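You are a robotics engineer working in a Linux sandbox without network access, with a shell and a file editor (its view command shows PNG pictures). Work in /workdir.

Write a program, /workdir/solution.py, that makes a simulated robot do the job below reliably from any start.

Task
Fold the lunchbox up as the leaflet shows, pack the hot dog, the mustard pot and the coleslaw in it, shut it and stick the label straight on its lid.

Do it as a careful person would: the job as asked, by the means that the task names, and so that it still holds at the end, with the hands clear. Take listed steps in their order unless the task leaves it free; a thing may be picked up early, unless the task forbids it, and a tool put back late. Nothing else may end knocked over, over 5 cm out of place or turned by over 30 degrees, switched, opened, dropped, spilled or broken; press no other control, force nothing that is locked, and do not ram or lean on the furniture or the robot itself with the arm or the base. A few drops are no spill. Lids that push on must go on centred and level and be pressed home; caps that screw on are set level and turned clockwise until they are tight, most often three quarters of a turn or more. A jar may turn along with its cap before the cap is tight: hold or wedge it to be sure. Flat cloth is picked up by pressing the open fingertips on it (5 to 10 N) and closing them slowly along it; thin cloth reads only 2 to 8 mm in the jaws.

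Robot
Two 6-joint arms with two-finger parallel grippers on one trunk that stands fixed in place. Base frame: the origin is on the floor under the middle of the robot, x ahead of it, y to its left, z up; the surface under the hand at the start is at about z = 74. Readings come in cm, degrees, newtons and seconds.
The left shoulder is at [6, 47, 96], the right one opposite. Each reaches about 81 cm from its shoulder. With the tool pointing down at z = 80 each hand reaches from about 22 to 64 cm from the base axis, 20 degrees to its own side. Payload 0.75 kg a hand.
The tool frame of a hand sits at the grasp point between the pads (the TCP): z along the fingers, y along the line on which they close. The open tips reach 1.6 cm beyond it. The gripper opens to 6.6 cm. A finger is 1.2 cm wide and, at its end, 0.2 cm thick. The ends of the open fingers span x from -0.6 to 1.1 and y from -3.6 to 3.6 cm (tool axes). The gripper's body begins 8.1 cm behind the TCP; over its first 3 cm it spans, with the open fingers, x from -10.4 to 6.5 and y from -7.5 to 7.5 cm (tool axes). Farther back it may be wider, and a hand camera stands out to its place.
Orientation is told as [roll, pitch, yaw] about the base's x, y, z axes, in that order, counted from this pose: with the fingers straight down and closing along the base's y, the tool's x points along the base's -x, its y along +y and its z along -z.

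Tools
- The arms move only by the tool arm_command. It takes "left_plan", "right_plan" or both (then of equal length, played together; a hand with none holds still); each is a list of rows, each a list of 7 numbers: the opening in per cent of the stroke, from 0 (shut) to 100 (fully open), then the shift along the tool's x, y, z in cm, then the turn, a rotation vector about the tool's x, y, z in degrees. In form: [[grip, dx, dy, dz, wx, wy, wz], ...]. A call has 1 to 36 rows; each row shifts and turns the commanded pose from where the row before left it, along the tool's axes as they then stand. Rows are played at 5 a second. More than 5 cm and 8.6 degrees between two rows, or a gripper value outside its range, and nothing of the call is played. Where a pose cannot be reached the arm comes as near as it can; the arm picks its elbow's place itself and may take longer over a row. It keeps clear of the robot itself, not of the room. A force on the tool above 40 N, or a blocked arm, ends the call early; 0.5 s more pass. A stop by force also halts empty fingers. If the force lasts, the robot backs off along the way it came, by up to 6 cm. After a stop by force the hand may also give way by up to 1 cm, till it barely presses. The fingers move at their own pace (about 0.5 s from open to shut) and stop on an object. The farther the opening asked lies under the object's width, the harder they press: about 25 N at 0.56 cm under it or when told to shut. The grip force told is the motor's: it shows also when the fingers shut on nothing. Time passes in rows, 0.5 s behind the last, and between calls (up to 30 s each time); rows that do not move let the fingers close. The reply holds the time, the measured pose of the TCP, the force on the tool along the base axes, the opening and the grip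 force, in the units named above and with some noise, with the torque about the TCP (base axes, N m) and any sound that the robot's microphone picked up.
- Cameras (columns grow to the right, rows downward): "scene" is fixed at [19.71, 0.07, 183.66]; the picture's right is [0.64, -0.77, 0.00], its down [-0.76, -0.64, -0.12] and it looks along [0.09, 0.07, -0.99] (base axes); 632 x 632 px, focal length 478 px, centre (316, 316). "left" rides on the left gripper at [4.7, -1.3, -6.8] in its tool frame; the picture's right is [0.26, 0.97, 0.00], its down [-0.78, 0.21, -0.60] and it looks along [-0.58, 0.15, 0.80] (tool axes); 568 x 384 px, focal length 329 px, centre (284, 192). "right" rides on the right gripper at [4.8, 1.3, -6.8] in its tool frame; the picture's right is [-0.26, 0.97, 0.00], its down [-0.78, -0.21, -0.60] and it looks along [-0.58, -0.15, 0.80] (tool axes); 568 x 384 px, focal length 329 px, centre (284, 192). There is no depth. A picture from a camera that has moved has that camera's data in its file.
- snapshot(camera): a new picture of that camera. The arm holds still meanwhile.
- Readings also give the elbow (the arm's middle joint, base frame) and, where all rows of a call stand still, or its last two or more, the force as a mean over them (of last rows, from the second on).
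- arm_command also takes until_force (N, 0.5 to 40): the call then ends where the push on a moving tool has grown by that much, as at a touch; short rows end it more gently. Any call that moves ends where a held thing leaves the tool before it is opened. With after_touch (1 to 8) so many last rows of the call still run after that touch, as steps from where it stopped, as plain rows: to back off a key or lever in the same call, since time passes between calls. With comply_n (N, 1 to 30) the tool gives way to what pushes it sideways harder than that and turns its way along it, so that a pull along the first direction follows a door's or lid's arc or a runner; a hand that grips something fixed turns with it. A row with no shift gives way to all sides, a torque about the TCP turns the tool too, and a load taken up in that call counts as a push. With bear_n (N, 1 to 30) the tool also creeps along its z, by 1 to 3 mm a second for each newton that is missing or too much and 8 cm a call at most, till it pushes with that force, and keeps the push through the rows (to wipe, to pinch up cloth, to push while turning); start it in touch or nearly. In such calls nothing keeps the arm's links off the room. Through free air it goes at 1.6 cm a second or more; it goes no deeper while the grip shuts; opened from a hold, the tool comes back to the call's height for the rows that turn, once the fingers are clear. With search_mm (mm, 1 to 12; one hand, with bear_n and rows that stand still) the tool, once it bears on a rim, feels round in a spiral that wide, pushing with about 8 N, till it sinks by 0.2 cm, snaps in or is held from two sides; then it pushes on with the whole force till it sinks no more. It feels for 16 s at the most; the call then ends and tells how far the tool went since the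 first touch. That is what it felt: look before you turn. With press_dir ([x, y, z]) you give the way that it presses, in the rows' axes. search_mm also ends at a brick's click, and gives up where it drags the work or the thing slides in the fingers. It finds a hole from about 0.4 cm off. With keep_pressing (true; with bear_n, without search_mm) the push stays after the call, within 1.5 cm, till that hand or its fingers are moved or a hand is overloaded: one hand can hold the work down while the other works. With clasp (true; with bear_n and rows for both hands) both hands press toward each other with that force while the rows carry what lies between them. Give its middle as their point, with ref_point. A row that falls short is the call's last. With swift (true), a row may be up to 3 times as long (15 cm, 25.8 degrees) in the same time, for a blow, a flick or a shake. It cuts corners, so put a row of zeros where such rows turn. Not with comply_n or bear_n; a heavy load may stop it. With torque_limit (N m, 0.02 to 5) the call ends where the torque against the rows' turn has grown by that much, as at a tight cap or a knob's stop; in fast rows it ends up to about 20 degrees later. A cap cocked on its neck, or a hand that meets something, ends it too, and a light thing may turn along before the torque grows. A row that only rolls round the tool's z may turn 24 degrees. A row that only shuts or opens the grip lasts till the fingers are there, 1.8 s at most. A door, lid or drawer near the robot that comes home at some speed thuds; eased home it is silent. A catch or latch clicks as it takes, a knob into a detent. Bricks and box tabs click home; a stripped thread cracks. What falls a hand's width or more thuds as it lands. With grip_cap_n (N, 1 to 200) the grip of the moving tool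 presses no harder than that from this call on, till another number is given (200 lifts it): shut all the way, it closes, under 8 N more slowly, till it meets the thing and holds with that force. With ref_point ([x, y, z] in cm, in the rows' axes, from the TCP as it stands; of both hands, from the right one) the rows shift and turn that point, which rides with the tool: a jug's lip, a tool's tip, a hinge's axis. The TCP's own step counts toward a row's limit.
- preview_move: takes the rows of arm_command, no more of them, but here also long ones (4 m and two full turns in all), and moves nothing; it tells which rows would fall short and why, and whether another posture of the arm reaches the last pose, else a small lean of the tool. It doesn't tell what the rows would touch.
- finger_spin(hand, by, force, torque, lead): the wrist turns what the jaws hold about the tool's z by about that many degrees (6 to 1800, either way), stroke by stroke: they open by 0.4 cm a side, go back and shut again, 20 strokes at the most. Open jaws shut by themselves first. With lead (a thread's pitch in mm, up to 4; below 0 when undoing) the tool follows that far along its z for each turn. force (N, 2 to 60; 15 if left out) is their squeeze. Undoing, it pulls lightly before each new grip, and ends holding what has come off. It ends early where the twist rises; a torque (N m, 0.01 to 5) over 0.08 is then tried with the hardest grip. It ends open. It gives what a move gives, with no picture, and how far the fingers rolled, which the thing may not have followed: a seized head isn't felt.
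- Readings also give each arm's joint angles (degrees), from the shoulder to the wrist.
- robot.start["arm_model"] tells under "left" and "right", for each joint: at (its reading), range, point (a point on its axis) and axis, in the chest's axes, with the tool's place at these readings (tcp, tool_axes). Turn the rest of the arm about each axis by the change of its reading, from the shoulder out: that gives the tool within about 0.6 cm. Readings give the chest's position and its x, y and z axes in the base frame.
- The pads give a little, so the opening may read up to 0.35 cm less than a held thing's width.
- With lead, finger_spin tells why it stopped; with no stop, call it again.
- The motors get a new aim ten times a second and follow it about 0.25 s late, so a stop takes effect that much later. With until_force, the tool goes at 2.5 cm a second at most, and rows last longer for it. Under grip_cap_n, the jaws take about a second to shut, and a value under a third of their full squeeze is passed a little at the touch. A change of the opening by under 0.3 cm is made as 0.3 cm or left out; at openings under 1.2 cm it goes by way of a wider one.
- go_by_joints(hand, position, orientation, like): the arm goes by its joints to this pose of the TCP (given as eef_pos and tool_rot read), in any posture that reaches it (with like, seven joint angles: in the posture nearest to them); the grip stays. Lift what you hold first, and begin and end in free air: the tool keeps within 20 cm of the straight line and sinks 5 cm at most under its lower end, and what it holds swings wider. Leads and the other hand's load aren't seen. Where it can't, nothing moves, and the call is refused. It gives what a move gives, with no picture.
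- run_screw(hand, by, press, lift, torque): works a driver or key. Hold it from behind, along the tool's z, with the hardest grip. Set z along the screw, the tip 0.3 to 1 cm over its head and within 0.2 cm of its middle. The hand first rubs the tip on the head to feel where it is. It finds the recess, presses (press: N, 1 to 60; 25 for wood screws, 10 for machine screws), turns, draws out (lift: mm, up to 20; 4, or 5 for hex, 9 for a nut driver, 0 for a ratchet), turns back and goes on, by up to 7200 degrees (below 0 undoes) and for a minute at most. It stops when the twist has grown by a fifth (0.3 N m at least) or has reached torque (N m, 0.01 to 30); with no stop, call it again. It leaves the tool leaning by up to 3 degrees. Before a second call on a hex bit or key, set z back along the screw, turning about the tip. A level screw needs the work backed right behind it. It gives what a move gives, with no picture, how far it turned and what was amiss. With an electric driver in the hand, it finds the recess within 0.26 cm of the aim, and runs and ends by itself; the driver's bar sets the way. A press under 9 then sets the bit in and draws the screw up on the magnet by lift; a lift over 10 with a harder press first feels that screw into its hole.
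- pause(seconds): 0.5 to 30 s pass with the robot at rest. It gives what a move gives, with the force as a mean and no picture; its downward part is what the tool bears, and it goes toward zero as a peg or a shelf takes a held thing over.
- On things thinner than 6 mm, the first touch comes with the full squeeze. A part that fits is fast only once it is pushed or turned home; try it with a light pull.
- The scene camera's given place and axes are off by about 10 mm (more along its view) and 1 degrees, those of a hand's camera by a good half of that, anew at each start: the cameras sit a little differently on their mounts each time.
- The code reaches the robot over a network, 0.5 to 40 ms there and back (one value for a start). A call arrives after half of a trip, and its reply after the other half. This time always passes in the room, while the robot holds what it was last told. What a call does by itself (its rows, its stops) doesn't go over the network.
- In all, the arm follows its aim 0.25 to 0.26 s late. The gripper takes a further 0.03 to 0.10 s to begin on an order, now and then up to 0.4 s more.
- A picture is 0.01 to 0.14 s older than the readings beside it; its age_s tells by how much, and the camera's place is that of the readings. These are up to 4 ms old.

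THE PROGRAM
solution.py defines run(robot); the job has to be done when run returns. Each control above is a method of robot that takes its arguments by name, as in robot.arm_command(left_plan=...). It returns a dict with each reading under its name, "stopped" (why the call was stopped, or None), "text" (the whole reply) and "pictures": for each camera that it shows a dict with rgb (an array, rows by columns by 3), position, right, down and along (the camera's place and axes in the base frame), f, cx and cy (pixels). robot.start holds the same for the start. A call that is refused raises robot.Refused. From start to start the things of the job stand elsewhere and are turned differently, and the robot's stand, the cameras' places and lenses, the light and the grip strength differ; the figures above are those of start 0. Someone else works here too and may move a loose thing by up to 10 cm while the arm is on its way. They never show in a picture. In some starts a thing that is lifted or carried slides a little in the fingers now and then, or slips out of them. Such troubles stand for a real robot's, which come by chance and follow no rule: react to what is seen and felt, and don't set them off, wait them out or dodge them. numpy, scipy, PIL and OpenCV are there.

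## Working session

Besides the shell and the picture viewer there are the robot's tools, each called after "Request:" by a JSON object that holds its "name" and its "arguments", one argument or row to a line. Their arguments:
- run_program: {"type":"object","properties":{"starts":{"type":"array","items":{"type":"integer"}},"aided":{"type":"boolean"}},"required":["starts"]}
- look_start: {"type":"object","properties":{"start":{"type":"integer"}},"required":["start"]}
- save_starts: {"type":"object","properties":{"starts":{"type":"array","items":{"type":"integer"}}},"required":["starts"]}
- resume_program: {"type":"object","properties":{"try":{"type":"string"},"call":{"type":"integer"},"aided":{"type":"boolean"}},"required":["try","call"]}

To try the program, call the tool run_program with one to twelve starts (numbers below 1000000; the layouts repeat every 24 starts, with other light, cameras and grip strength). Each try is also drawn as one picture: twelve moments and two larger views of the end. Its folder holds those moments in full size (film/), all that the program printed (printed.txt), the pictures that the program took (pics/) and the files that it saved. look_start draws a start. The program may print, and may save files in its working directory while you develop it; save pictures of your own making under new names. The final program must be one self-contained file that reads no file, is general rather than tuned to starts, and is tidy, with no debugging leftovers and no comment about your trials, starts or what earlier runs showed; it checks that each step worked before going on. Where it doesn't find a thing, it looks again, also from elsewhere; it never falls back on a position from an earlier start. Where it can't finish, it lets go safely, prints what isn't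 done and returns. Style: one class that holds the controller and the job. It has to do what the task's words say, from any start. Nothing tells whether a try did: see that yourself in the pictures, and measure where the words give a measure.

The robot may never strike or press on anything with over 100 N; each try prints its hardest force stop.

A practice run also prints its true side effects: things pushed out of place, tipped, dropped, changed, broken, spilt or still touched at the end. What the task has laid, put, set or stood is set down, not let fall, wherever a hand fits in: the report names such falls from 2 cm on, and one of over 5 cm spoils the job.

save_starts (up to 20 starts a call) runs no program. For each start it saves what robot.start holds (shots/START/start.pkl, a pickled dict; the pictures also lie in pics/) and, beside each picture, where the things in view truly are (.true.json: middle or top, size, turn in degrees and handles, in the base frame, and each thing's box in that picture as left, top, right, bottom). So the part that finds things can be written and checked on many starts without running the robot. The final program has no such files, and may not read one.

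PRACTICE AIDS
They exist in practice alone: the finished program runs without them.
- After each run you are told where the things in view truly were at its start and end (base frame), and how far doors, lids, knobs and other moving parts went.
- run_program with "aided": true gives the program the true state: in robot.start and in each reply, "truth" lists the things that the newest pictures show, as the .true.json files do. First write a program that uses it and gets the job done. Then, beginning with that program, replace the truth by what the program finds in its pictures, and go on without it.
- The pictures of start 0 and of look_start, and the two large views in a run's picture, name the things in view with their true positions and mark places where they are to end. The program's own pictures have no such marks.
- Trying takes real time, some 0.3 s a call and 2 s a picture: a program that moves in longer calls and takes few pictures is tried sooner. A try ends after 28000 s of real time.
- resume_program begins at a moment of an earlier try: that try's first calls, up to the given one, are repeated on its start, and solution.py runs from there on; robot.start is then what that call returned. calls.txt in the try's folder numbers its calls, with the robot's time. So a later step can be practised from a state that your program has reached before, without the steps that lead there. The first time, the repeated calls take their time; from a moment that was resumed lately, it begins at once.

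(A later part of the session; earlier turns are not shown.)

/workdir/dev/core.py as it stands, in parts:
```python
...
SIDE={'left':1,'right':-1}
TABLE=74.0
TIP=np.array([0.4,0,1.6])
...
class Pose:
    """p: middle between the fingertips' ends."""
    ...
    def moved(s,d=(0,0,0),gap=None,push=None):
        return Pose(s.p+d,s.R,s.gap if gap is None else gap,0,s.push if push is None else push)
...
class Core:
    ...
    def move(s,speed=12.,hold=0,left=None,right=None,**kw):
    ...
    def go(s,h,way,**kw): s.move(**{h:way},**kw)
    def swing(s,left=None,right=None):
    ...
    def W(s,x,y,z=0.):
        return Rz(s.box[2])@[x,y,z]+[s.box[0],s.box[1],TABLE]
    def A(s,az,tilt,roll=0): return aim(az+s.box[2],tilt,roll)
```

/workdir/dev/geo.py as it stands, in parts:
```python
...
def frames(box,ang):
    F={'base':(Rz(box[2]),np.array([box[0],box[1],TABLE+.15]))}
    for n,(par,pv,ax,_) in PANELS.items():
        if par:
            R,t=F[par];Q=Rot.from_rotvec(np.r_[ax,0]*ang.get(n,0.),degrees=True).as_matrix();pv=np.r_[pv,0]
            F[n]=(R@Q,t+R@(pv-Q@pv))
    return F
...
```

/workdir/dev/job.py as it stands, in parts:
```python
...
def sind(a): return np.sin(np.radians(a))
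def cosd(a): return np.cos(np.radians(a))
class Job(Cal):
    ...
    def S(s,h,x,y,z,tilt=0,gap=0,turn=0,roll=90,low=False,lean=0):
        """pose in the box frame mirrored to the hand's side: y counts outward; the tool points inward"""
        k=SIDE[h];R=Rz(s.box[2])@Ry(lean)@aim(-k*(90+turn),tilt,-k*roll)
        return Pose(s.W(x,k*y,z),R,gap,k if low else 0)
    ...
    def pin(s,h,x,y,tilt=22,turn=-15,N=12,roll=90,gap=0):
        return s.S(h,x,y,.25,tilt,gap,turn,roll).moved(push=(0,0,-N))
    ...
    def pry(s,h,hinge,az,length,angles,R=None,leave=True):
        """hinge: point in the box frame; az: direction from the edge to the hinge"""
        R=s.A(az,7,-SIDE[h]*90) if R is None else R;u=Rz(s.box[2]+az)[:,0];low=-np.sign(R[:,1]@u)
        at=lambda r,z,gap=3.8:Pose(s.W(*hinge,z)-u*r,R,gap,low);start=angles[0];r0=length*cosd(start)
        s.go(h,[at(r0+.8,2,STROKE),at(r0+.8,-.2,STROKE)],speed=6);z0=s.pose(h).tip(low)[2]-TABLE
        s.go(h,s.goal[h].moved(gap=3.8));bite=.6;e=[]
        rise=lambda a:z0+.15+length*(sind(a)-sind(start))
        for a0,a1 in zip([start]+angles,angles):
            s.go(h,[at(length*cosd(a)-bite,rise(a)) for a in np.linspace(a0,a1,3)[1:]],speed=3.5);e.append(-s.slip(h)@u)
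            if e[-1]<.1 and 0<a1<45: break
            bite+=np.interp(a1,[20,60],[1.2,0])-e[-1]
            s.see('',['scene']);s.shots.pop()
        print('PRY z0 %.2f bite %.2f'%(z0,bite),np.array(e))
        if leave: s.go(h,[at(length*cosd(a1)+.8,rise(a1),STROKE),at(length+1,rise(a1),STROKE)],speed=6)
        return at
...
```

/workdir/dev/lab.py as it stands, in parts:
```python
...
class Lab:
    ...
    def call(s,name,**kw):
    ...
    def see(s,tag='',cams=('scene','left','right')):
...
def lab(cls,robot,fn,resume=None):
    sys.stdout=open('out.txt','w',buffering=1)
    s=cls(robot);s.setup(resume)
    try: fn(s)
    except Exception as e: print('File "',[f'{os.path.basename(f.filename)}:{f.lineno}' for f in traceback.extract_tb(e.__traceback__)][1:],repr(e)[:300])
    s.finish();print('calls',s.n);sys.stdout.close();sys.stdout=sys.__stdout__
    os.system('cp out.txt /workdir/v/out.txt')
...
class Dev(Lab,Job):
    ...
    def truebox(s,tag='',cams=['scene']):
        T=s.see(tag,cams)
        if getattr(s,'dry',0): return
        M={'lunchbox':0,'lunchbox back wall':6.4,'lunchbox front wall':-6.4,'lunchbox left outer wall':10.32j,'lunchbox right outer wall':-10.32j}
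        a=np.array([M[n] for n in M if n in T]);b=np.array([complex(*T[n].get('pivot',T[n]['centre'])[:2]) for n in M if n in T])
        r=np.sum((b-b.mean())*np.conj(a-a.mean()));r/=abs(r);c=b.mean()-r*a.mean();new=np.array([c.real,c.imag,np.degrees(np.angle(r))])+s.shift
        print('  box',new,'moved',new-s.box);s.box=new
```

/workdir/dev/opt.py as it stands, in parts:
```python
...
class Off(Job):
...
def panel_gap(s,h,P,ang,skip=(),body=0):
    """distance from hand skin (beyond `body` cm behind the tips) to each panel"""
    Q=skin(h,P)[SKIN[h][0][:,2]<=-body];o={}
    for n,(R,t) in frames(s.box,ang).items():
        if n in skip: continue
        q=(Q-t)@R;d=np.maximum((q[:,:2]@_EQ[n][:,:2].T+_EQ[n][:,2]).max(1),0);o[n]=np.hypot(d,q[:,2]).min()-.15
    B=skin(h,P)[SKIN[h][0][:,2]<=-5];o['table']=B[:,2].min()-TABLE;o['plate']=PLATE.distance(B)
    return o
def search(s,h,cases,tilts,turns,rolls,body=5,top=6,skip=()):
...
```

```bash
cd /workdir/dev; python3 - <<'E'
from opt import *
s=Off([40,7,0]);h='left'
for roll in(-90,90):
 for phi in(25,40,55):
  print('roll',roll,'phi',phi)
  for t,b in((0,45),(0,60),(45,25),(90,0),(142,0),(142,-10)):
    R,p=frames(s.box,{'F':t,'lFE':b})['lFE'];P=Pose(R@[-9.8,11.2,0]+p,R@aim(-90+phi,90,roll),0.2)
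    g=panel_gap(s,h,P,{'B':76,'F':t},('lFE','F'),3);print('  ',t,b,ik(h,P.p-P.R@TIP,P.R).round(),*min((round(float(v),1),k) for k,v in g.items()))
E
```

```text
roll -90 phi 25
   0 45 [ -45.   30.  147. -167.   48.  112.] 1.4 table
   0 60 [-52.  23. 142. 173.  24. 129.] 1.5 plate
   45 25 [ -24.   32.  135. -107.   51.   36.] 1.9 table
   90 0 [ -18.   39.  131. -103.   62.  -12.] -0.8 table
   142 0 [-14.  52. 106. -78.  78. -76.] -3.1 table
   142 -10 [-15.  46. 114. -82.  69. -79.] -1.4 table
roll -90 phi 40
   0 45 [-58.  36. 148. 162.  61. 121.] -1.0 plate
   0 60 [-63.  29. 144. 143.  42. 144.] -0.8 plate
   45 25 [ -33.   25.  142. -131.   37.   47.] 3.6 table
   90 0 [-24.  29. 131. -95.  45. -26.] 2.8 table
   142 0 [-16.  51.  98. -64.  79. -90.] -1.4 table
   142 -10 [-17.  45. 104. -64.  70. -96.] -0.1 lI
roll -90 phi 55
   0 45 [-71.  43. 144. 137.  71. 124.] -1.6 table
   0 60 [-74.  38. 141. 125.  59. 147.] -1.1 plate
   45 25 [ -46.   21.  144. -171.   26.   72.] 1.5 plate
   90 0 [-30.  23. 128. -74.  31. -54.] 5.1 lO
   142 0 [ -20.   52.   87.  -50.   83. -101.] -0.1 lI
   142 -10 [ -21.   48.   92.  -49.   77. -110.] 0.3 lBE
roll 90 phi 25
   0 45 [ -46.   31.  148. -170.   49.  -67.] -1.1 plate
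   0 60 [-53.  24. 143. 171.  25. -50.] -1.0 plate
   45 25 [ -25.   31.  136. -108.   50. -144.] 2.5 lI
   90 0 [ -19.   37.  131. -103.   62.  167.] 1.3 lI
   142 0 [-14.  52. 105. -78.  78. 102.] -2.3 table
   142 -10 [-15.  46. 112. -82.  69.  99.] -0.7 table
roll 90 phi 40
   0 45 [-60.  37. 148. 161.  62. -59.] -1.1 plate
   0 60 [-65.  30. 144. 142.  43. -37.] -1.0 plate
   45 25 [ -35.   24.  142. -132.   37. -133.] 2.7 plate
   90 0 [-24.  28. 131. -95.  44. 152.] 3.9 lI
   142 0 [-17.  51.  96. -64.  79.  89.] -0.8 table
   142 -10 [-18.  46. 102. -64.  71.  83.] -0.0 lW
roll 90 phi 55
   0 45 [-73.  44. 143. 135.  71. -56.] -2.4 table
   0 60 [-75.  39. 140. 124.  59. -34.] -1.5 table
   45 25 [ -47.   21.  143. -173.   25. -107.] 0.6 plate
   90 0 [-31.  23. 127. -72.  31. 123.] 5.3 lO
   142 0 [-21.  52.  86. -50.  84.  78.] -0.1 Lid
   142 -10 [-22.  48.  90. -49.  78.  69.] -0.1 lW
```

```bash
cd /workdir/dev; python3 - <<'E'
s=open('geo.py').read()
s=s.replace("""    F={'base':(Rz(box[2]),np.array([box[0],box[1],TABLE+.15]))}
""","""    A=Rz(box[2]);Q=Ry(-ang.get('base',0));pv=np.array([-6.4,0,0])
    F={'base':(A@Q,np.array([box[0],box[1],TABLE+.15])+A@(pv-Q@pv))}
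""")
open('geo.py','w').write(s)
from opt import *
s=Off([40,7,0]);h='left'
for x,y in((-8.5,3),(-9,-2)):
    print(x,y);search(s,'right',[((x,y,.3,0),{'B':80,'F':t,'base':t}) for t in (0,25,45)],(10,20,30,40,50),range(-60,16,15),range(-180,180,20),top=8,body=3)
for t in(0,20,45):
    R,p=frames(s.box,{'B':80,'F':t,'base':t})['lW'];P=Pose(R@[20.3,10.5,0]+p,R@aim(-102,90,90),0);print(P.p,ik(h,P.p-P.R@TIP,P.R))
E
```

```text
-8.5 3
(2.4, 'Lid') (20, -60, 80); (2.3, 'Lid') (20, -45, 140); (2.2, 'plate') (20, -45, -60); (2.2, 'Lid') (20, -45, 120); (2.1, 'plate') (20, -45, -80); (2.1, 'plate') (20, -60, 120); (2.1, 'plate') (20, -60, -60); (2.1, 'F') (30, -30, -20); 
-9 -2
(2.4, 'Lid') (20, -30, -40); (2.4, 'B') (20, -30, 140); (2.2, 'Lid') (20, -45, 100); (2.1, 'plate') (20, -45, -20); (2.1, 'plate') (20, -45, -40); (2.1, 'Lid') (20, -30, 160); (2.1, 'Lid') (20, -30, -60); (2.1, 'Lid') (20, -30, -180); 
[48.81 17.5  87.84] [-10.82  41.86  96.71 -88.56  75.43 -52.73]
[43.21 17.5  92.22] [-12.84  27.25 114.92 -94.47  71.54 -28.44]
[34.68 17.5  94.59] [ -17.53   13.01  136.88 -106.63   69.38    6.4 ]
```

```bash
cd /workdir; python3 - <<'E'
s=open('dev/job.py').read()
s=s.replace("\n            s.see('',['scene']);s.shots.pop()","").replace("[20,60],[1.2,0]","[20,60],[1.0,0]")
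s=s.replace("def up(","""    def wing(s,t,b,d=1.3,gap=0,low=0,base=0):
        R,p=frames(s.box,{'B':t,'lW':b,'base':base})['lW'];return Pose(R@[20+.21*d,9.2+d,-.25*low]+p,R@aim(-102,90,90),gap,-low)
def up(""")
open('dev/job.py','w').write(s)
E
cat > solution.py <<'E'
import sys; sys.path.insert(0,'/workdir/dev')
from lab import *
def exp(s):
    h,o='left','right'
    s.go(h,s.wing(80,-8),speed=10);s.truebox();s.shots.pop();Q=s.pin(o,-8.5,0,20,turn=-45,roll=110,N=18)
    s.go(o,[up(s.goal[o],1.5),up(Q,1.5),up(Q,0),Q])
    s.go(h,[s.wing(80,-4,base=t) for t in(10,20,30,40,50)],speed=8);s.see('tipped',['scene',o])
    s.go(h,[s.wing(80,-4,base=t) for t in(35,20,0)]+[s.wing(70,-4)],speed=10)
    s.go(h,[s.wing(70,0,gap=5),s.wing(70,0,8,5)],speed=6)
    R=s.A(0,7,-90);Q1=s.pin(o,1.3,6.5,35,turn=5,roll=100,N=22)
    s.swing(left=Pose(s.W(-9,22,12),R,6.6),right=up(s.goal[o],3));s.truebox('rest')
    s.move(left=Pose(s.W(-10.3,3,5),R,6.6),right=[up(Q1,3),up(Q1,0),Q1])
    assert getattr(s,'dry',0) or s.T['lunchbox front wall']['now']>10
    at=s.pry(h,(-6.4,3),0,6.3,[16,30,45,60],R,False);s.see('60',['scene'])
    arc=lambda t:at(5*cosd(t)+.2*sind(t),5*sind(t)+.15-.2*cosd(t))
    s.go(h,[arc(75),arc(90),arc(105)],speed=4);s.truebox('105')
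    s.go(h,[arc(120),arc(132),arc(142)],speed=4);s.see('140',['scene',h])
def run(robot): lab(Dev,robot,exp,('031_start5',85))
E
python3 dev/dry.py 5
```

```text
File " ['solution.py:6', 'core.py:86', 'core.py:85', 'lab.py:81', 'core.py:64', 'core.py:48', 'core.py:45'] Unreachable('right limit [35.71 -2.7  75.75] [ 52.47  35.79 106.43  70.96   9.43  12.64]')
calls 87
```

```bash
cd /workdir; python3 - <<'E'
s=open('solution.py').read()
s=s.replace("s.go(o,[up(s.goal[o],1.5),up(Q,1.5),up(Q,0),Q])","s.go(o,up(s.goal[o],3));s.swing(right=up(Q,3));s.go(o,[up(Q,0),Q])").replace("0,20,turn=-45","0,16,turn=-45")
s=s.replace("s.move(left=Pose(s.W(-10.3,3,5),R,6.6),right=[up(Q1,3),up(Q1,0),Q1])","s.swing(right=up(Q1,3));s.move(left=Pose(s.W(-10.3,3,5),R,6.6),right=[up(Q1,0),Q1])")
open('solution.py','w').write(s)
E
python3 dev/dry.py 5
```

```text
dry ok, 38 s, calls 108
```

Request:
{"name": "resume_program", "arguments": {
  "try": "031_start5",
  "call": 85,
  "aided": true
}}

```text
start 5: the program ran to its end; ended at 205 s after 26 calls; force stops 0; side effects: lunch box is still touched; lunch box front is still touched; picture: runs/036_start5/film.png
truly, at the start (base frame, cm): lunchbox middle [28.4, 3.4, 74.1], turned -85.0 degrees; hot dog middle [28.0, 33.9, 75.8], turned -180.0 degrees; lunchbox inside top [28.8, 3.4, 74.3], turned -85.0 degrees; mustard pot middle [44.0, 47.1, 75.3], turned 131.0 degrees; coleslaw middle [42.8, 35.3, 75.7], turned 57.0 degrees; label middle [31.0, -33.8, 81.5], turned -111.0 degrees; lunchbox right outer wall middle [29.6, -10.1, 74.1], turned to 0.0 degrees (shut 90.0, open 0.0); lunchbox front wall middle [18.9, 2.6, 74.1], turned to 0.0 degrees (shut 90.0, open 0.0); lunchbox back wall middle [37.9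, 4.2, 74.1], turned to -0.0 degrees (shut 90.0, open 0.0); lunchbox right wall top middle [29.9, -13.5, 74.1], turned to 0.0 degrees (shut 90.0, open 0.0); lunchbox right front ear middle [20.1, -10.2, 74.1], turned to -0.0 degrees (shut 90.0, open 0.0); lunchbox right back ear middle [38.9, -8.6, 74.1], turned to 0.0 degrees (shut 90.0, open 0.0); lunchbox left inner wall middle [26.6, 23.7, 74.1], turned to 0.0 degrees (shut 90.0, open 0.0); lunchbox right inner wall middle [30.2, -16.9, 74.1], turned to 0.0 degrees (shut 90.0, open 0.0); lunchbox left back ear middle [36.7, 17.0, 74.1], turned to 0.0 degrees (shut 90.0, open 0.0); lunchbox left wall top middle [26.9, 20.3, 74.1], turned to 0.0 degrees (shut 90.0, open 0.0)
truly, at the end (base frame, cm): lunchbox middle [41.9, 6.3, 74.1], turned -88.0 degrees; hot dog middle [30.2, 44.8, 75.8], turned -180.0 degrees; lunchbox inside top [42.3, 6.3, 74.3], turned -88.0 degrees; mustard pot middle [44.0, 47.1, 75.3], turned 131.0 degrees; coleslaw middle [52.2, 44.5, 75.7], turned 58.0 degrees; label middle [31.0, -33.8, 81.5], turned -111.0 degrees; lunchbox front wall middle [37.8, 6.1, 76.3], turned to 136.5 degrees (shut 90.0, open 0.0); lunchbox right outer wall middle [42.3, -7.2, 74.1], turned to 0.0 degrees (shut 90.0, open 0.0); lunchbox right front ear middle [38.0, -6.7, 76.3], turned to -2.9 degrees (shut 90.0, open 0.0); lunchbox right back ear middle [50.3, -6.4, 76.7], turned to -0.9 degrees (shut 90.0, open 0.0); lunchbox right wall top middle [42.4, -10.7, 74.2], turned to 1.0 degrees (shut 90.0, open 0.0); lunchbox back wall middle [49.9, 6.5, 76.9], turned to 59.1 degrees (shut 90.0, open 0.0); lunchbox left front ear middle [37.2, 19.0, 76.3], turned to -2.9 degrees (shut 90.0, open 0.0); lunchbox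 left outer wall middle [41.5, 19.8, 74.2], turned to 0.0 degrees (shut 90.0, open 0.0); lunchbox right inner wall middle [42.5, -14.1, 74.2], turned to 0.0 degrees (shut 90.0, open 0.0); lunchbox left back ear middle [49.5, 19.3, 76.7], turned to -0.9 degrees (shut 90.0, open 0.0)
truly, parts that move: lunchbox right outer wall turns from 90 (shut) to 0 (open) degrees: 0 at the start, -0.1 to 2 on the way, 0 at the end; lunchbox front wall turns from 90 (shut) to 0 (open) degrees: 0 at the start, 0 to 136.5 on the way, 136.5 at the end; lunchbox back wall turns from 90 (shut) to 0 (open) degrees: -0 at the start, -0 to 82.1 on the way, 59.1 at the end; lunchbox right wall top turns from 90 (shut) to 0 (open) degrees: 0 at the start, 0 to 1.1 on the way, 1 at the end; lunchbox right front ear turns from 90 (shut) to 0 (open) degrees: -0 at the start, -2.9 to 1 on the way, -2.9 at the end; lunchbox right back ear turns from 90 (shut) to 0 (open) degrees: 0 at the start, -5.7 to 0.2 on the way, -0.9 at the end; lunchbox left inner wall turns from 90 (shut) to 0 (open) degrees: 0 at the start, 0 to 0 on the way, -0 at the end; lunchbox right inner wall turns from 90 (shut) to 0 (open) degrees: 0 at the start, 0 to 0 on the way, 0 at the end
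```

```bash
cd /workdir; cat v/out.txt
```

```text
[86] 159.2 L(9.0 10.6 13.8) e(0 1 -0) F(-12 2 4) g0.2
  (front~1)  SEE[87] : 41.2 6.8 74.2 y-1 t0 B=82.1 lW=-7
  box [41.16  7.02 -1.05] moved [ 0.32 -0.12 -0.96]
[88] 160.3 R(-3.2 -16.1 3.1) e(-1 -1 -2) F(7 7 -8) g0.0
[89] 165.7 R(-8.6 -0.1 3.1) e(-1 -1 -1) F(-7 -18 2) g0.0
[90] 167.4 R(-8.7 -0.2 0.3) e(-2 -2 0) F(-3 -8 26) g0.0
[91] 171.0 L(-6.7 10.8 20.4) e(3 3 -3) F(11 2 -9) g0.2
  SEE[93] tipped: 39.0 6.9 78.9 y-1 t47 F=47.1 B=81.6 lO=2 lW=-3.8 rO=2
[94] 174.8 L(11.3 10.8 13.0) e(0 3 -1) F(-14 4 6) g0.2
[95] 176.8 L(11.5 17.1 14.3) e(-1 -1 -2) F(-1 -0 -6) g5.0
[96] 182.3 L(-9.0 22.0 12.1) e(0 -0 1) F(10 -6 -1) g6.6 R(-8.7 0.2 3.5) e(-2 2 3) F(3 8 -5) g0.0
  SEE[97] rest: 41.0 6.7 74.1 y-1 t0 F=10.2 B=68.3
  box [40.93  6.93 -1.22] moved [-0.23 -0.09 -0.18]
[98] 186.1 R(1.5 -6.5 3.1) e(-0 -1 -1) F(13 12 -6) g0.0
[99] 189.4 L(-10.3 3.0 5.0) e(-0 0 -0) F(-5 11 3) g6.6 R(1.7 -6.4 0.3) e(1 -0 1) F(-7 -8 28) g0.0
[100] 191.0 L(-9.8 2.9 0.6) e(1 -1 3) F(-2 2 15) g6.6
[101] 196.5 L(-10.0 2.9 0.4) e(-1 -1 2) F(-4 2 13) g4.3
[102] 197.5 L(-10.1 2.9 0.7) e(-2 -1 1) F(-2 -1 -6) g3.9
[103] 198.8 L(-9.5 3.1 1.5) e(-10 1 -5) F(-10 8 -5) g4.0
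[104] 200.2 L(-8.6 3.0 2.9) e(-8 -1 -3) F(-9 5 -6) g3.9
[105] 201.3 L(-7.9 3.0 3.6) e(-10 0 -7) F(-11 8 -4) g4.0
PRY z0 0.15 bite -0.38 [0.22 1.03 0.83 1.03]
  SEE[106] 60: 41.9 6.3 74.1 y2 t0 F=45.6 B=59.1
[107] 203.1 L(-3.9 2.8 5.2) e(-5 -2 -1) F(-13 12 2) g3.9
  SEE[108] 105: 41.9 6.3 74.1 y2 t0 F=89.2 B=59.1
  box [41.85  6.53  1.72] moved [ 0.92 -0.4   2.94]
[109] 205.1 L(-1.1 2.5 3.8) e(-5 -3 1) F(-15 13 7) g3.9
  SEE[111] 140: 41.9 6.3 74.1 y2 t0 F=136 B=59.1 lFE=-2.8 rFE=-2.8
calls 111
```

View /workdir/v/see.png

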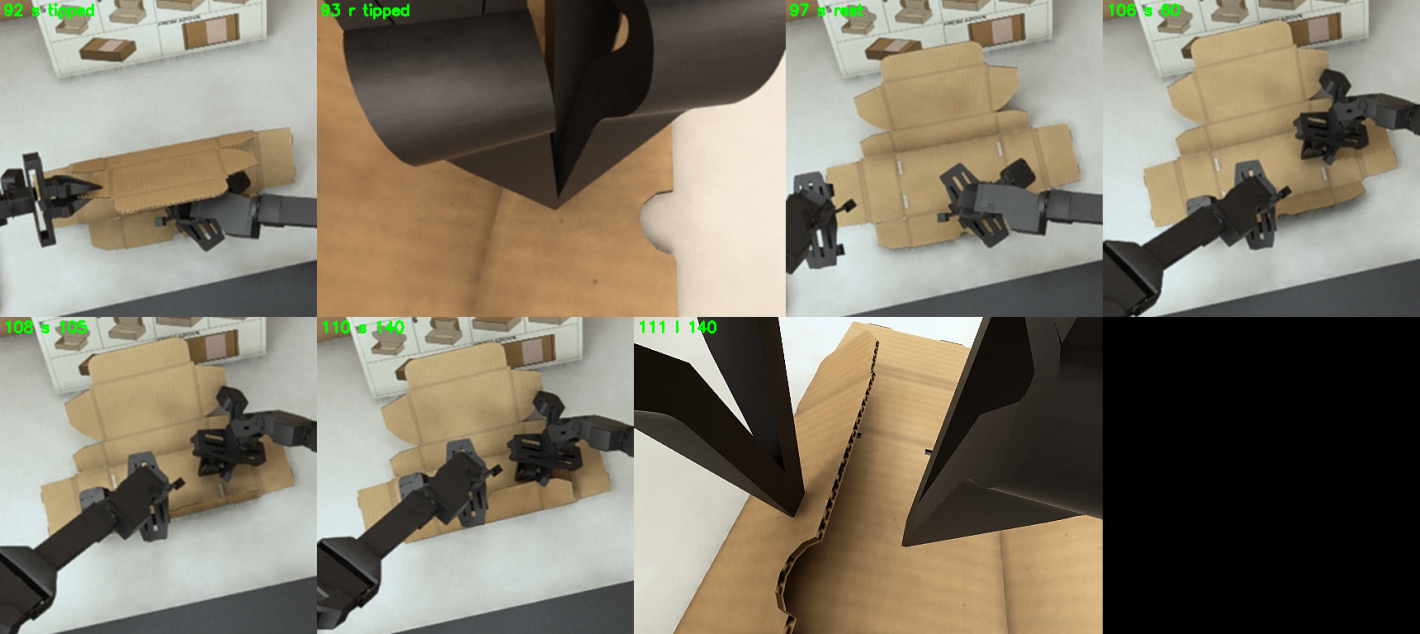

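```bash
cd /workdir/dev; python3 - <<'E'
from opt import *
s=Off([41,7,0]);base={'B':76,'F':76}
def earpt(w,k,b,t=80):
    sg=1 if w=='B' else -1;R,p=frames([0,0,0],{w:t,'l'+w+'E':b})['l'+w+'E'];q=R@[sg*9.4,14.5,-.5]+p;return (q[0],q[1],q[2]-TABLE,0),{**base,w:t,k+w+'E':b}
print([np.round(earpt('B','l',b)[0],1) for b in(-15,45,90,140)])
for h in HANDS:
  k=h[0]
  print(h);search(s,h,[earpt(w,k,b) for w in'BF' for b in(-15,20,60,100,140)],(30,40,50,60),range(-30,16,10),range(-180,180,30),top=8,body=4,skip=(k+'BE',k+'FE'))
  print('pin');search(s,h,[((0,6.5,.3,0),base)],(10,20,30,40),range(-45,16,15),range(-180,180,20),top=8,body=3)
for h in HANDS:
  for y in(22,7):
    P=s.S(h,-1.5,y,3,7,roll=-90);print(h,ik(h,P.p-P.R@TIP,P.R));P=s.S(h,-1.5,y,3,-5,roll=-90);print(h,ik(h,P.p-P.R@TIP,P.R))
E
```

```text
[array([ 8.5, 14.2,  2.8,  0. ]), array([ 4.1, 13.5,  3.6,  0. ]), array([ 2.5, 10.5,  3.9,  0. ]), array([3.7, 6.9, 3.7, 0. ])]
left
(1.3, 'table') (60, 0, -90); (1.3, 'F') (60, -10, 90); (1.1, 'lW') (50, -10, 90); (1.1, 'F') (50, -10, -90); (1.0, 'plate') (60, -10, -90); (0.9, 'lW') (60, 10, -90); (0.9, 'lW') (60, 0, 90); (0.9, 'lW') (50, 0, 90); 
pin
(3.0, 'base') (10, -15, -80); (2.9, 'base') (10, 0, -60); (2.9, 'base') (10, -45, -120); (2.9, 'base') (10, -45, -140); (2.9, 'Lid') (10, -45, -160); (2.8, 'lW') (10, -30, -120); (2.8, 'lFE') (10, -30, -100); (2.5, 'base') (20, -15, -100); 
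right
(1.3, 'table') (60, 0, -90); (1.3, 'F') (60, -10, 90); (1.1, 'rW') (50, -10, 90); (1.1, 'F') (50, -10, -90); (1.0, 'plate') (60, -10, -90); (0.9, 'rW') (60, 10, -90); (0.9, 'rW') (60, 0, 90); (0.9, 'rW') (50, 0, 90); 
pin
(3.0, 'base') (10, -15, -80); (2.9, 'base') (10, 0, -60); (2.9, 'base') (10, -45, -120); (2.9, 'base') (10, -45, -140); (2.9, 'Lid') (10, -30, -160); (2.9, 'Lid') (10, -45, -160); (2.8, 'rW') (10, -30, -120); (2.8, 'rFE') (10, -30, -100); 
left [-24.91  22.85 116.99 -10.42  37.67 163.21]
left [-30.99  25.43 111.88   6.02  45.43 144.68]
left [-42.54  34.13  95.36  -7.17  45.99 142.25]
left [-46.5   38.85  85.99   4.02  58.85 131.31]
right [  41.58   33.17   97.23    7.38   45.18 -143.42]
right [  45.67   37.71   88.21   -4.13   57.73 -132.02]
right [  53.28   52.65   58.97    4.7    62.84 -128.67]
right [  55.9    63.68   36.83   -2.82   83.64 -123.69]
```

```bash
cd /workdir; python3 - <<'E'
s=open('dev/job.py').read()
s=s.replace("def up(","""    def ear(s,h,w,b,t=78):
        sg=1 if w=='B' else -1;R,p=frames([0,0,0],{w:t,'l'+w+'E':b})['l'+w+'E'];q=R@[sg*9.6,14.4,-.5]+p
        return s.S(h,q[0],q[1],q[2]-TABLE,52,turn=-10)
    def ears(s,h):
        for w in'BF':
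            P=s.ear(h,w,-20,68);out=P.moved(s.W(0,4*SIDE[h])-s.W(0,0))
            if w=='B': s.swing(**{h:out.moved(s.W(-8,3*SIDE[h],6)-s.W(0,0))})
            s.go(h,[out,P]);s.go(h,[s.ear(h,w,b,np.interp(b,[30,140],[86,72])) for b in range(0,151,15)],speed=6,hold=10);s.see(w+'E',['scene'])
            s.go(h,[s.ear(h,w,b) for b in(120,90,60)]+[s.S(h,0,18.5,4,52,turn=-10)],speed=10)
def up(""")
open('dev/job.py','w').write(s)
E
cat > solution.py <<'E'
import sys; sys.path.insert(0,'/workdir/dev')
from lab import *
def exp(s):
    h,o='left','right';R=s.goal[h].R;u=Rz(s.box[2])[:,0];low=-np.sign(R[:,1]@u)
    at=lambda r,z,gap=3.8:Pose(s.W(-6.4,3,z)-u*r,R,gap,low)
    arc=lambda t:at(5*cosd(t)+.2*sind(t),5*sind(t)+.15-.2*cosd(t))
    s.go(h,arc(146).moved(push=u*6),speed=4);s.call('pause',seconds=12);s.see('',['scene']);s.shots.pop()
    s.go(h,[arc(120),arc(100),at(3,4.4),at(3,8)],speed=5)
    Q=s.pin(o,-1,6.5,25,turn=-15,roll=-100,N=22)
    s.move(left=Pose(s.W(-8,22,12),R,3.8),right=[up(s.goal[o],1),up(s.goal[o],9).moved([-6,-6,0])])
    s.swing(right=up(Q,9).moved([-4,-6,0]));s.go(o,[up(Q,1),up(Q,0),Q]);s.truebox('walls')
    s.ears(h);s.truebox('ears',['scene',h])
def run(robot): lab(Dev,robot,exp,('036_start5',111))
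E
python3 dev/dry.py 5
```

```text
dry ok, 43 s, calls 131
```

Request:
{"name": "resume_program", "arguments": {
  "try": "036_start5",
  "call": 111,
  "aided": true
}}

```text
start 5: the program ran to its end; ended at 262 s after 20 calls; force stops 0; side effects: lunch box is still touched; picture: runs/037_start5/film.png
truly, at the start (base frame, cm): lunchbox middle [28.4, 3.4, 74.1], turned -85.0 degrees; hot dog middle [28.0, 33.9, 75.8], turned -180.0 degrees; lunchbox inside top [28.8, 3.4, 74.3], turned -85.0 degrees; mustard pot middle [44.0, 47.1, 75.3], turned 131.0 degrees; coleslaw middle [42.8, 35.3, 75.7], turned 57.0 degrees; label middle [31.0, -33.8, 81.5], turned -111.0 degrees; lunchbox right outer wall middle [29.6, -10.1, 74.1], turned to 0.0 degrees (shut 90.0, open 0.0); lunchbox front wall middle [18.9, 2.6, 74.1], turned to 0.0 degrees (shut 90.0, open 0.0); lunchbox back wall middle [37.9, 4.2, 74.1], turned to -0.0 degrees (shut 90.0, open 0.0); lunchbox right wall top middle [29.9, -13.5, 74.1], turned to 0.0 degrees (shut 90.0, open 0.0); lunchbox right front ear middle [20.1, -10.2, 74.1], turned to -0.0 degrees (shut 90.0, open 0.0); lunchbox right back ear middle [38.9, -8.6, 74.1], turned to 0.0 degrees (shut 90.0, open 0.0); lunchbox left inner wall middle [26.6, 23.7, 74.1], turned to 0.0 degrees (shut 90.0, open 0.0); lunchbox right inner wall middle [30.2, -16.9, 74.1], turned to 0.0 degrees (shut 90.0, open 0.0); lunchbox left back ear middle [36.7, 17.0, 74.1], turned to 0.0 degrees (shut 90.0, open 0.0); lunchbox left wall top middle [26.9, 20.3, 74.1], turned to 0.0 degrees (shut 90.0, open 0.0)
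truly, at the end (base frame, cm): lunchbox middle [41.9, 6.0, 74.1], turned -90.0 degrees; hot dog middle [30.2, 44.8, 75.8], turned -180.0 degrees; lunchbox inside top [42.3, 6.0, 74.3], turned -90.0 degrees; coleslaw middle [52.2, 44.5, 75.7], turned 58.0 degrees; label middle [31.0, -33.8, 81.5], turned -111.0 degrees; lunchbox left inner wall middle [41.8, 26.4, 74.2], turned to -0.0 degrees (shut 90.0, open 0.0); lunchbox left wall top middle [41.9, 23.0, 74.2], turned to 0.0 degrees (shut 90.0, open 0.0); lunchbox right outer wall middle [42.0, -7.5, 74.2], turned to 0.1 degrees (shut 90.0, open 0.0); lunchbox left outer wall middle [41.9, 19.5, 74.2], turned to 0.0 degrees (shut 90.0, open 0.0); lunchbox right front ear middle [34.6, -6.9, 77.0], turned to -0.7 degrees (shut 90.0, open 0.0); lunchbox front wall middle [34.5, 6.0, 77.1], turned to 71.4 degrees (shut 90.0, open 0.0); lunchbox right wall top middle [42.0, -11.0, 74.2], turned to 0.9 degrees (shut 90.0, open 0.0); lunchbox left front ear middle [37.2, 16.2, 77.9], turned to 85.1 degrees (shut 90.0, open 0.0); lunchbox left back ear middle [46.7, 16.5, 78.0], turned to 80.8 degrees (shut 90.0, open 0.0); lunchbox right back ear middle [49.5, -6.8, 76.9], turned to -0.9 degrees (shut 90.0, open 0.0); lunchbox back wall middle [49.5, 6.1, 77.1], turned to 68.7 degrees (shut 90.0, open 0.0)
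truly, parts that move: lunchbox right outer wall turns from 90 (shut) to 0 (open) degrees: 0 at the start, -0.1 to 2 on the way, 0.1 at the end; lunchbox front wall turns from 90 (shut) to 0 (open) degrees: 0 at the start, 0 to 141.5 on the way, 71.4 at the end; lunchbox back wall turns from 90 (shut) to 0 (open) degrees: -0 at the start, -0 to 82.1 on the way, 68.7 at the end; lunchbox right wall top turns from 90 (shut) to 0 (open) degrees: 0 at the start, 0 to 1.1 on the way, 0.9 at the end; lunchbox right front ear turns from 90 (shut) to 0 (open) degrees: -0 at the start, -13.9 to 1 on the way, -0.7 at the end; lunchbox right back ear turns from 90 (shut) to 0 (open) degrees: 0 at the start, -1.1 to 0 on the way, -0.9 at the end; lunchbox left inner wall turns from 90 (shut) to 0 (open) degrees: 0 at the start, 0 to 0 on the way, -0 at the end; lunchbox right inner wall turns from 90 (shut) to 0 (open) degrees: 0 at the start, 0 to 0 on the way, 0 at the end
```

```bash
cd /workdir; cat v/out.txt
```

```text
[112] 206.1 L(-0.8 2.5 3.6) e(-4 -5 2) F(-13 4 8) g4.0
  SEE[114] : 42.1 6.3 74.1 y1 t0 F=142 B=58.8 lFE=-13.9 rFE=-13.9
[115] 221.9 L(-7.5 2.7 8.3) e(-0 -2 1) F(-2 3 -7) g3.8
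[116] 225.2 L(-8.0 21.9 12.0) e(-0 -1 0) F(8 -6 -2) g3.8 R(-5.8 -11.9 9.2) e(0 -0 -1) F(8 9 -5) g0.0
[117] 233.0 R(-5.1 -12.4 9.2) e(1 0 0) F(2 -0 -6) g0.0
[118] 234.2 R(-5.1 -12.3 9.4) e(0 1 1) F(2 0 -5) g0.0
[119] 236.9 R(-1.0 -6.5 0.3) e(-0 0 0) F(-6 -10 26) g0.0
  SEE[120] walls: 41.7 6.0 74.1 y1 t0 F=83.9 B=59.4
  box [41.66  6.3   1.65] moved [-0.19 -0.23 -0.07]
[121] 242.4 L(1.5 20.8 8.4) e(0 -2 0) F(-9 0 4) g0.0
[122] 244.3 L(10.3 15.5 2.2) e(9 15 -2) F(-8 14 6) g0.0
[123] 249.7 L(4.9 6.4 3.8) e(0 -1 -2) F(-9 6 5) g0.0
  SEE[124] BE: 41.9 6.0 74.1 y0 t0 F=83.9 B=68.9 lBE=148
[125] 252.3 L(0.0 18.3 4.1) e(0 -2 1) F(9 -2 -8) g0.0
[126] 254.0 L(-9.4 14.0 2.3) e(-0 0 -0) F(-6 4 6) g0.0
[127] 259.4 L(-4.8 6.5 3.9) e(0 1 -1) F(4 0 4) g0.0
  SEE[128] FE: 41.9 6.0 74.1 y0 t0 F=71.4 B=68.7 lFE=155 lBE=80.8
[129] 262.0 L(-0.0 18.3 3.9) e(-0 -2 -1) F(-9 -0 5) g0.0
  SEE[131] ears: 41.9 6.0 74.1 y0 t0 F=71.4 B=68.7 lFE=85.1 lBE=80.8
  box [41.87  6.31  0.47] moved [ 0.21  0.01 -1.18]
calls 131
```

View /workdir/v/see.png

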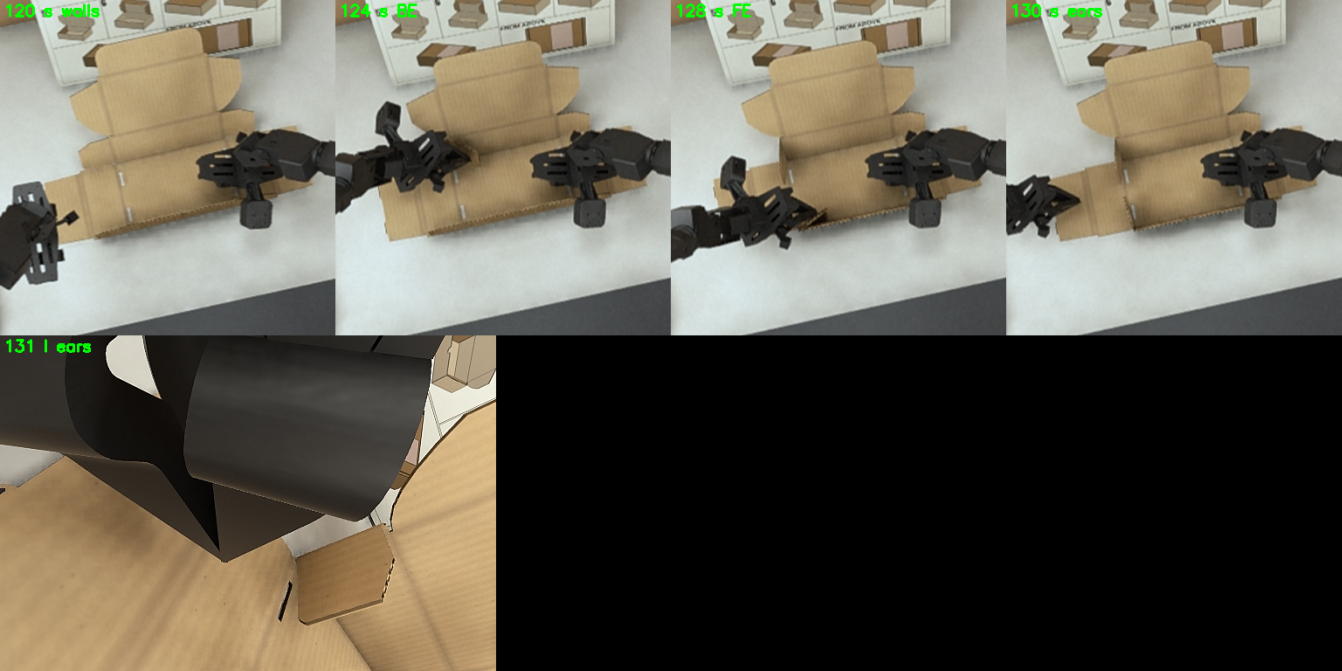

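```bash
cd /workdir; cat > solution.py <<'E'
import sys; sys.path.insert(0,'/workdir/dev')
from lab import *
def exp(s):
    h,o='left','right';X=-1;R=s.S(h,0,0,0,7,roll=-90).R
    s.go(h,s.goal[h].moved([0,4,2]));s.swing(left=s.S(h,X,21,5,7,6.6,roll=-90))
    s.pry(h,(X,16.8),-90,6.6,[0,1,7,15,26,42],R);s.see('p1',['scene'])
    T=s.T;a=int(T['lunchbox left wall top']['now']+T['lunchbox left inner wall']['now']+2*T['lunchbox left outer wall']['now'])
    assert getattr(s,'dry',0) or a>8
    at=s.pry(h,(X,16.8),-90,6.6,[16,30,45,60],R,False);s.see('60',[h])
    def roll(O,T,r=4.8,gap=3.8,tilt=7,finger=1):
        y=10.32+6.5*cosd(O)+r*cosd(O+T)+.3*sind(O+T);z=.15+6.5*sind(O)+r*sind(O+T)-.3*cosd(O+T)
        P=s.S(h,X,y,z,tilt,roll=-90);return Pose(P.p,P.R,gap,-SIDE[h]*finger)
    s.go(h,[roll(0,75),roll(0,90),roll(10,100)],speed=5);s.see('T90',[h])
    s.go(h,[roll(t,100) for t in(25,40,55,70,80,90)],speed=5);s.see('O90',['scene',h])
def run(robot): lab(Dev,robot,exp,('037_start5',131))
E
python3 dev/dry.py 5
```

```text
dry ok, 24 s, calls 149
```

Request:
{"name": "resume_program", "arguments": {
  "try": "037_start5",
  "call": 131,
  "aided": true
}}

```text
start 5: the program ran to its end; ended at 299 s after 25 calls; force stops 0; side effects: lunch box is still touched; picture: runs/038_start5/film.png
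truly, at the start (base frame, cm): lunchbox middle [28.4, 3.4, 74.1], turned -85.0 degrees; hot dog middle [28.0, 33.9, 75.8], turned -180.0 degrees; lunchbox inside top [28.8, 3.4, 74.3], turned -85.0 degrees; mustard pot middle [44.0, 47.1, 75.3], turned 131.0 degrees; coleslaw middle [42.8, 35.3, 75.7], turned 57.0 degrees; label middle [31.0, -33.8, 81.5], turned -111.0 degrees; lunchbox right outer wall middle [29.6, -10.1, 74.1], turned to 0.0 degrees (shut 90.0, open 0.0); lunchbox front wall middle [18.9, 2.6, 74.1], turned to 0.0 degrees (shut 90.0, open 0.0); lunchbox back wall middle [37.9, 4.2, 74.1], turned to -0.0 degrees (shut 90.0, open 0.0); lunchbox right wall top middle [29.9, -13.5, 74.1], turned to 0.0 degrees (shut 90.0, open 0.0); lunchbox right front ear middle [20.1, -10.2, 74.1], turned to -0.0 degrees (shut 90.0, open 0.0); lunchbox right back ear middle [38.9, -8.6, 74.1], turned to 0.0 degrees (shut 90.0, open 0.0); lunchbox left inner wall middle [26.6, 23.7, 74.1], turned to 0.0 degrees (shut 90.0, open 0.0); lunchbox right inner wall middle [30.2, -16.9, 74.1], turned to 0.0 degrees (shut 90.0, open 0.0); lunchbox left back ear middle [36.7, 17.0, 74.1], turned to 0.0 degrees (shut 90.0, open 0.0); lunchbox left wall top middle [26.9, 20.3, 74.1], turned to 0.0 degrees (shut 90.0, open 0.0)
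truly, at the end (base frame, cm): lunchbox middle [42.1, 6.0, 74.1], turned -90.0 degrees; hot dog middle [30.2, 44.8, 75.8], turned -180.0 degrees; lunchbox inside top [42.5, 6.0, 74.3], turned -90.0 degrees; mustard pot middle [44.0, 47.1, 75.3], turned 131.0 degrees; coleslaw middle [52.2, 44.5, 75.7], turned 58.0 degrees; label middle [31.0, -33.8, 81.5], turned -111.0 degrees; lunchbox right outer wall middle [42.0, -7.5, 74.2], turned to 0.1 degrees (shut 90.0, open 0.0); lunchbox front wall middle [34.7, 6.0, 77.1], turned to 71.5 degrees (shut 90.0, open 0.0); lunchbox left front ear middle [37.5, 16.2, 77.9], turned to 85.1 degrees (shut 90.0, open 0.0); lunchbox right front ear middle [34.6, -6.8, 77.0], turned to -0.7 degrees (shut 90.0, open 0.0); lunchbox right wall top middle [42.0, -11.0, 74.2], turned to 0.9 degrees (shut 90.0, open 0.0); lunchbox right back ear middle [49.5, -6.9, 76.9], turned to -0.9 degrees (shut 90.0, open 0.0); lunchbox back wall middle [49.6, 5.9, 77.1], turned to 68.7 degrees (shut 90.0, open 0.0); lunchbox left outer wall middle [42.2, 19.5, 74.4], turned to 3.9 degrees (shut 90.0, open 0.0); lunchbox right inner wall middle [42.0, -14.4, 74.2], turned to 0.0 degrees (shut 90.0, open 0.0); lunchbox lid middle [53.0, 5.9, 85.8], turned to -0.2 degrees (shut 90.0, open 0.0)
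truly, parts that move: lunchbox right outer wall turns from 90 (shut) to 0 (open) degrees: 0 at the start, 0 to 0.1 on the way, 0.1 at the end; lunchbox front wall turns from 90 (shut) to 0 (open) degrees: 0 at the start, 0 to 141.5 on the way, 71.5 at the end; lunchbox back wall turns from 90 (shut) to 0 (open) degrees: -0 at the start, -0 to 68.9 on the way, 68.7 at the end; lunchbox right wall top turns from 90 (shut) to 0 (open) degrees: 0 at the start, 0 to 1 on the way, 0.9 at the end; lunchbox right front ear turns from 90 (shut) to 0 (open) degrees: -0 at the start, -13.9 to -0 on the way, -0.7 at the end; lunchbox right back ear turns from 90 (shut) to 0 (open) degrees: 0 at the start, -0.9 to 0 on the way, -0.9 at the end; lunchbox left inner wall turns from 90 (shut) to 0 (open) degrees: 0 at the start, -0.2 to 87.2 on the way, 87.2 at the end; lunchbox right inner wall turns from 90 (shut) to 0 (open) degrees: 0 at the start, 0 to 0 on the way, 0 at the end
```

```bash
cd /workdir; cat v/out.txt
```

```text
[132] 263.1 L(-0.5 22.4 6.0) e(0 -1 0) F(9 -0 -8) g0.0
[133] 270.9 L(-2.0 21.3 4.5) e(1 -1 1) F(-1 2 -5) g6.6
[134] 272.2 L(-0.9 20.9 5.1) e(1 -1 1) F(-1 2 -5) g6.6
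[135] 273.7 L(-1.2 20.8 0.3) e(-2 -1 1) F(1 2 14) g6.6
[136] 274.7 L(-1.1 21.5 0.1) e(-1 6 -1) F(-2 9 16) g4.0
[137] 275.6 L(-1.1 21.5 0.2) e(-1 7 -1) F(-1 7 -0) g4.0
[138] 276.6 L(-0.9 21.4 0.4) e(1 9 -0) F(-10 15 -1) g4.0
[139] 277.5 L(-0.9 21.5 0.6) e(1 11 -5) F(-2 12 -7) g4.1
[140] 278.5 L(-0.9 21.4 1.7) e(1 11 -3) F(-3 11 -6) g4.0
[141] 279.4 L(-0.9 20.9 3.0) e(1 10 -2) F(-5 12 -5) g4.0
[142] 280.8 L(-0.8 19.7 4.8) e(2 6 1) F(-6 11 -1) g4.0
PRY z0 -0.10 bite 0.50 [0.71 0.93 1.05 1.08 0.98 0.65]
[143] 281.9 L(-1.0 20.9 4.8) e(-0 -2 -1) F(11 -5 -4) g6.6
  SEE[144] p1: 42.0 6.0 74.1 y0 t0 F=71.4 B=68.7 lFE=85.1 lI=10.2
[145] 283.5 L(-1.1 20.4 0.3) e(-1 -2 1) F(2 1 11) g6.6
[146] 289.0 L(-1.0 21.0 0.2) e(0 4 -1) F(-1 8 14) g4.4
[147] 290.0 L(-1.0 21.1 0.2) e(-0 5 -1) F(-0 8 2) g4.3
[148] 291.4 L(-0.8 20.7 1.6) e(2 13 -1) F(-8 17 -2) g4.1
[149] 292.8 L(-0.7 19.3 3.3) e(3 4 1) F(-2 8 -3) g3.9
[150] 294.1 L(-0.7 17.7 4.4) e(3 2 2) F(-3 4 -4) g3.9
PRY z0 -0.11 bite 0.41 [0.5  1.28 0.37 0.17]
  (back~66)  SEE[151] 60: 42.1 6.0 74.1 y0 t0 F=71.5 lFE=85.1 lBE=80.8 lT=13.5 lI=51.6
[152] 295.9 L(-0.8 13.6 6.0) e(2 2 -1) F(-9 10 1) g3.9
  (back~66)  SEE[153] T90: 42.1 6.0 74.1 y0 t0 F=71.5 lFE=85.1 lBE=80.8 lO=15.1 lT=12.9 lI=87.2
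[154] 298.9 L(-0.9 3.4 6.4) e(1 -1 0) F(-10 12 -0) g3.8
  SEE[156] O90: 42.1 6.0 74.1 y0 t0 F=71.5 B=68.7 lFE=85.1 lBE=80.8 lO=3.9
calls 156
```

View /workdir/v/see.png

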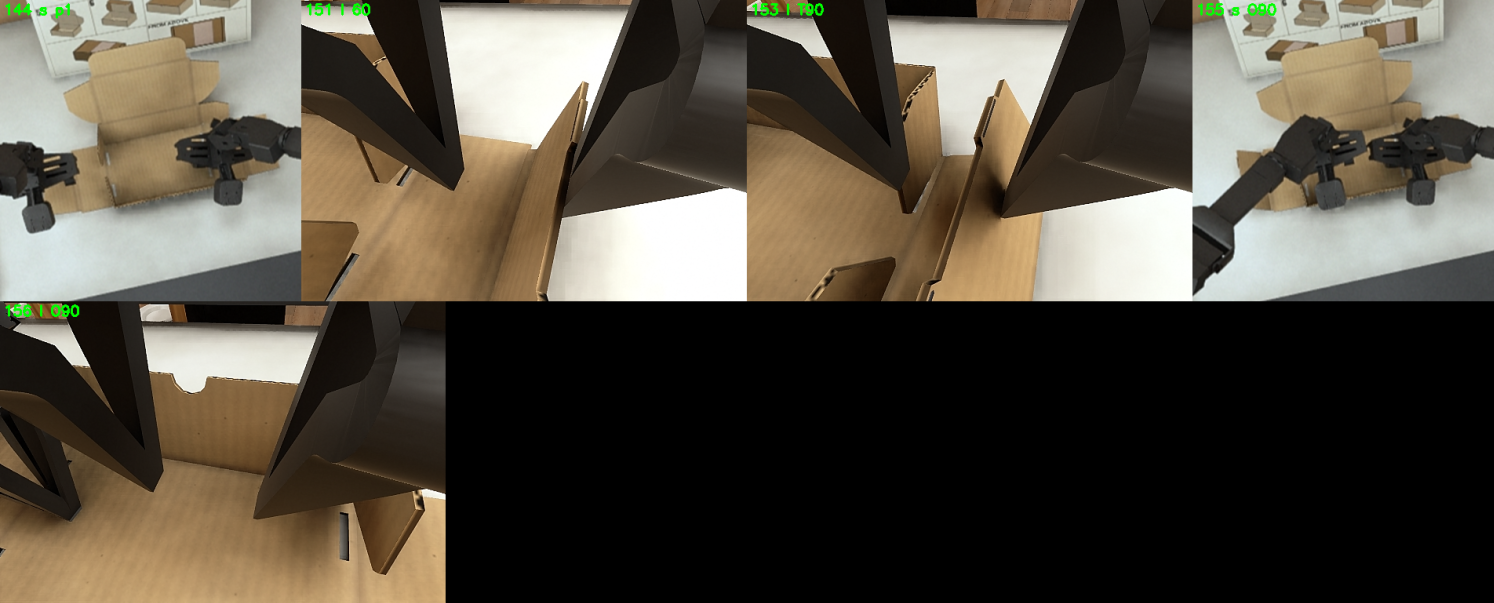

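```bash
cd /workdir; cat > solution.py <<'E'
import sys; sys.path.insert(0,'/workdir/dev')
from lab import *
def exp(s):
    h,o='left','right';X=-1
    def roll(O,T,r=4.6,gap=3.8,tilt=7,finger=1,off=.2):
        y=10.32+6.7*cosd(O)+r*cosd(O+T)+off*sind(O+T);z=.15+6.7*sind(O)+r*sind(O+T)-off*cosd(O+T)
        P=s.S(h,X,y,z,tilt,roll=-90);return Pose(P.p,P.R,gap,-SIDE[h]*finger)
    s.go(h,[roll(0,75,4.2),roll(0,85,3.6,2),roll(0,87,3.4,0,3,off=0)],speed=4,hold=2);s.see('pinch',[h])
    s.go(h,[roll(t,90-t,3.4,0,0,off=0) for t in range(10,91,10)],speed=6);s.see('O90',[h])
    s.go(h,[roll(90,5,3.6,1.5,4)]+[roll(90,t,4,3.8) for t in range(20,91,10)],speed=6);s.see('T90',['scene',h])
def run(robot): lab(Dev,robot,exp,('038_start5',151))
E
python3 dev/dry.py 5
```

```text
dry ok, 6 s, calls 158
```

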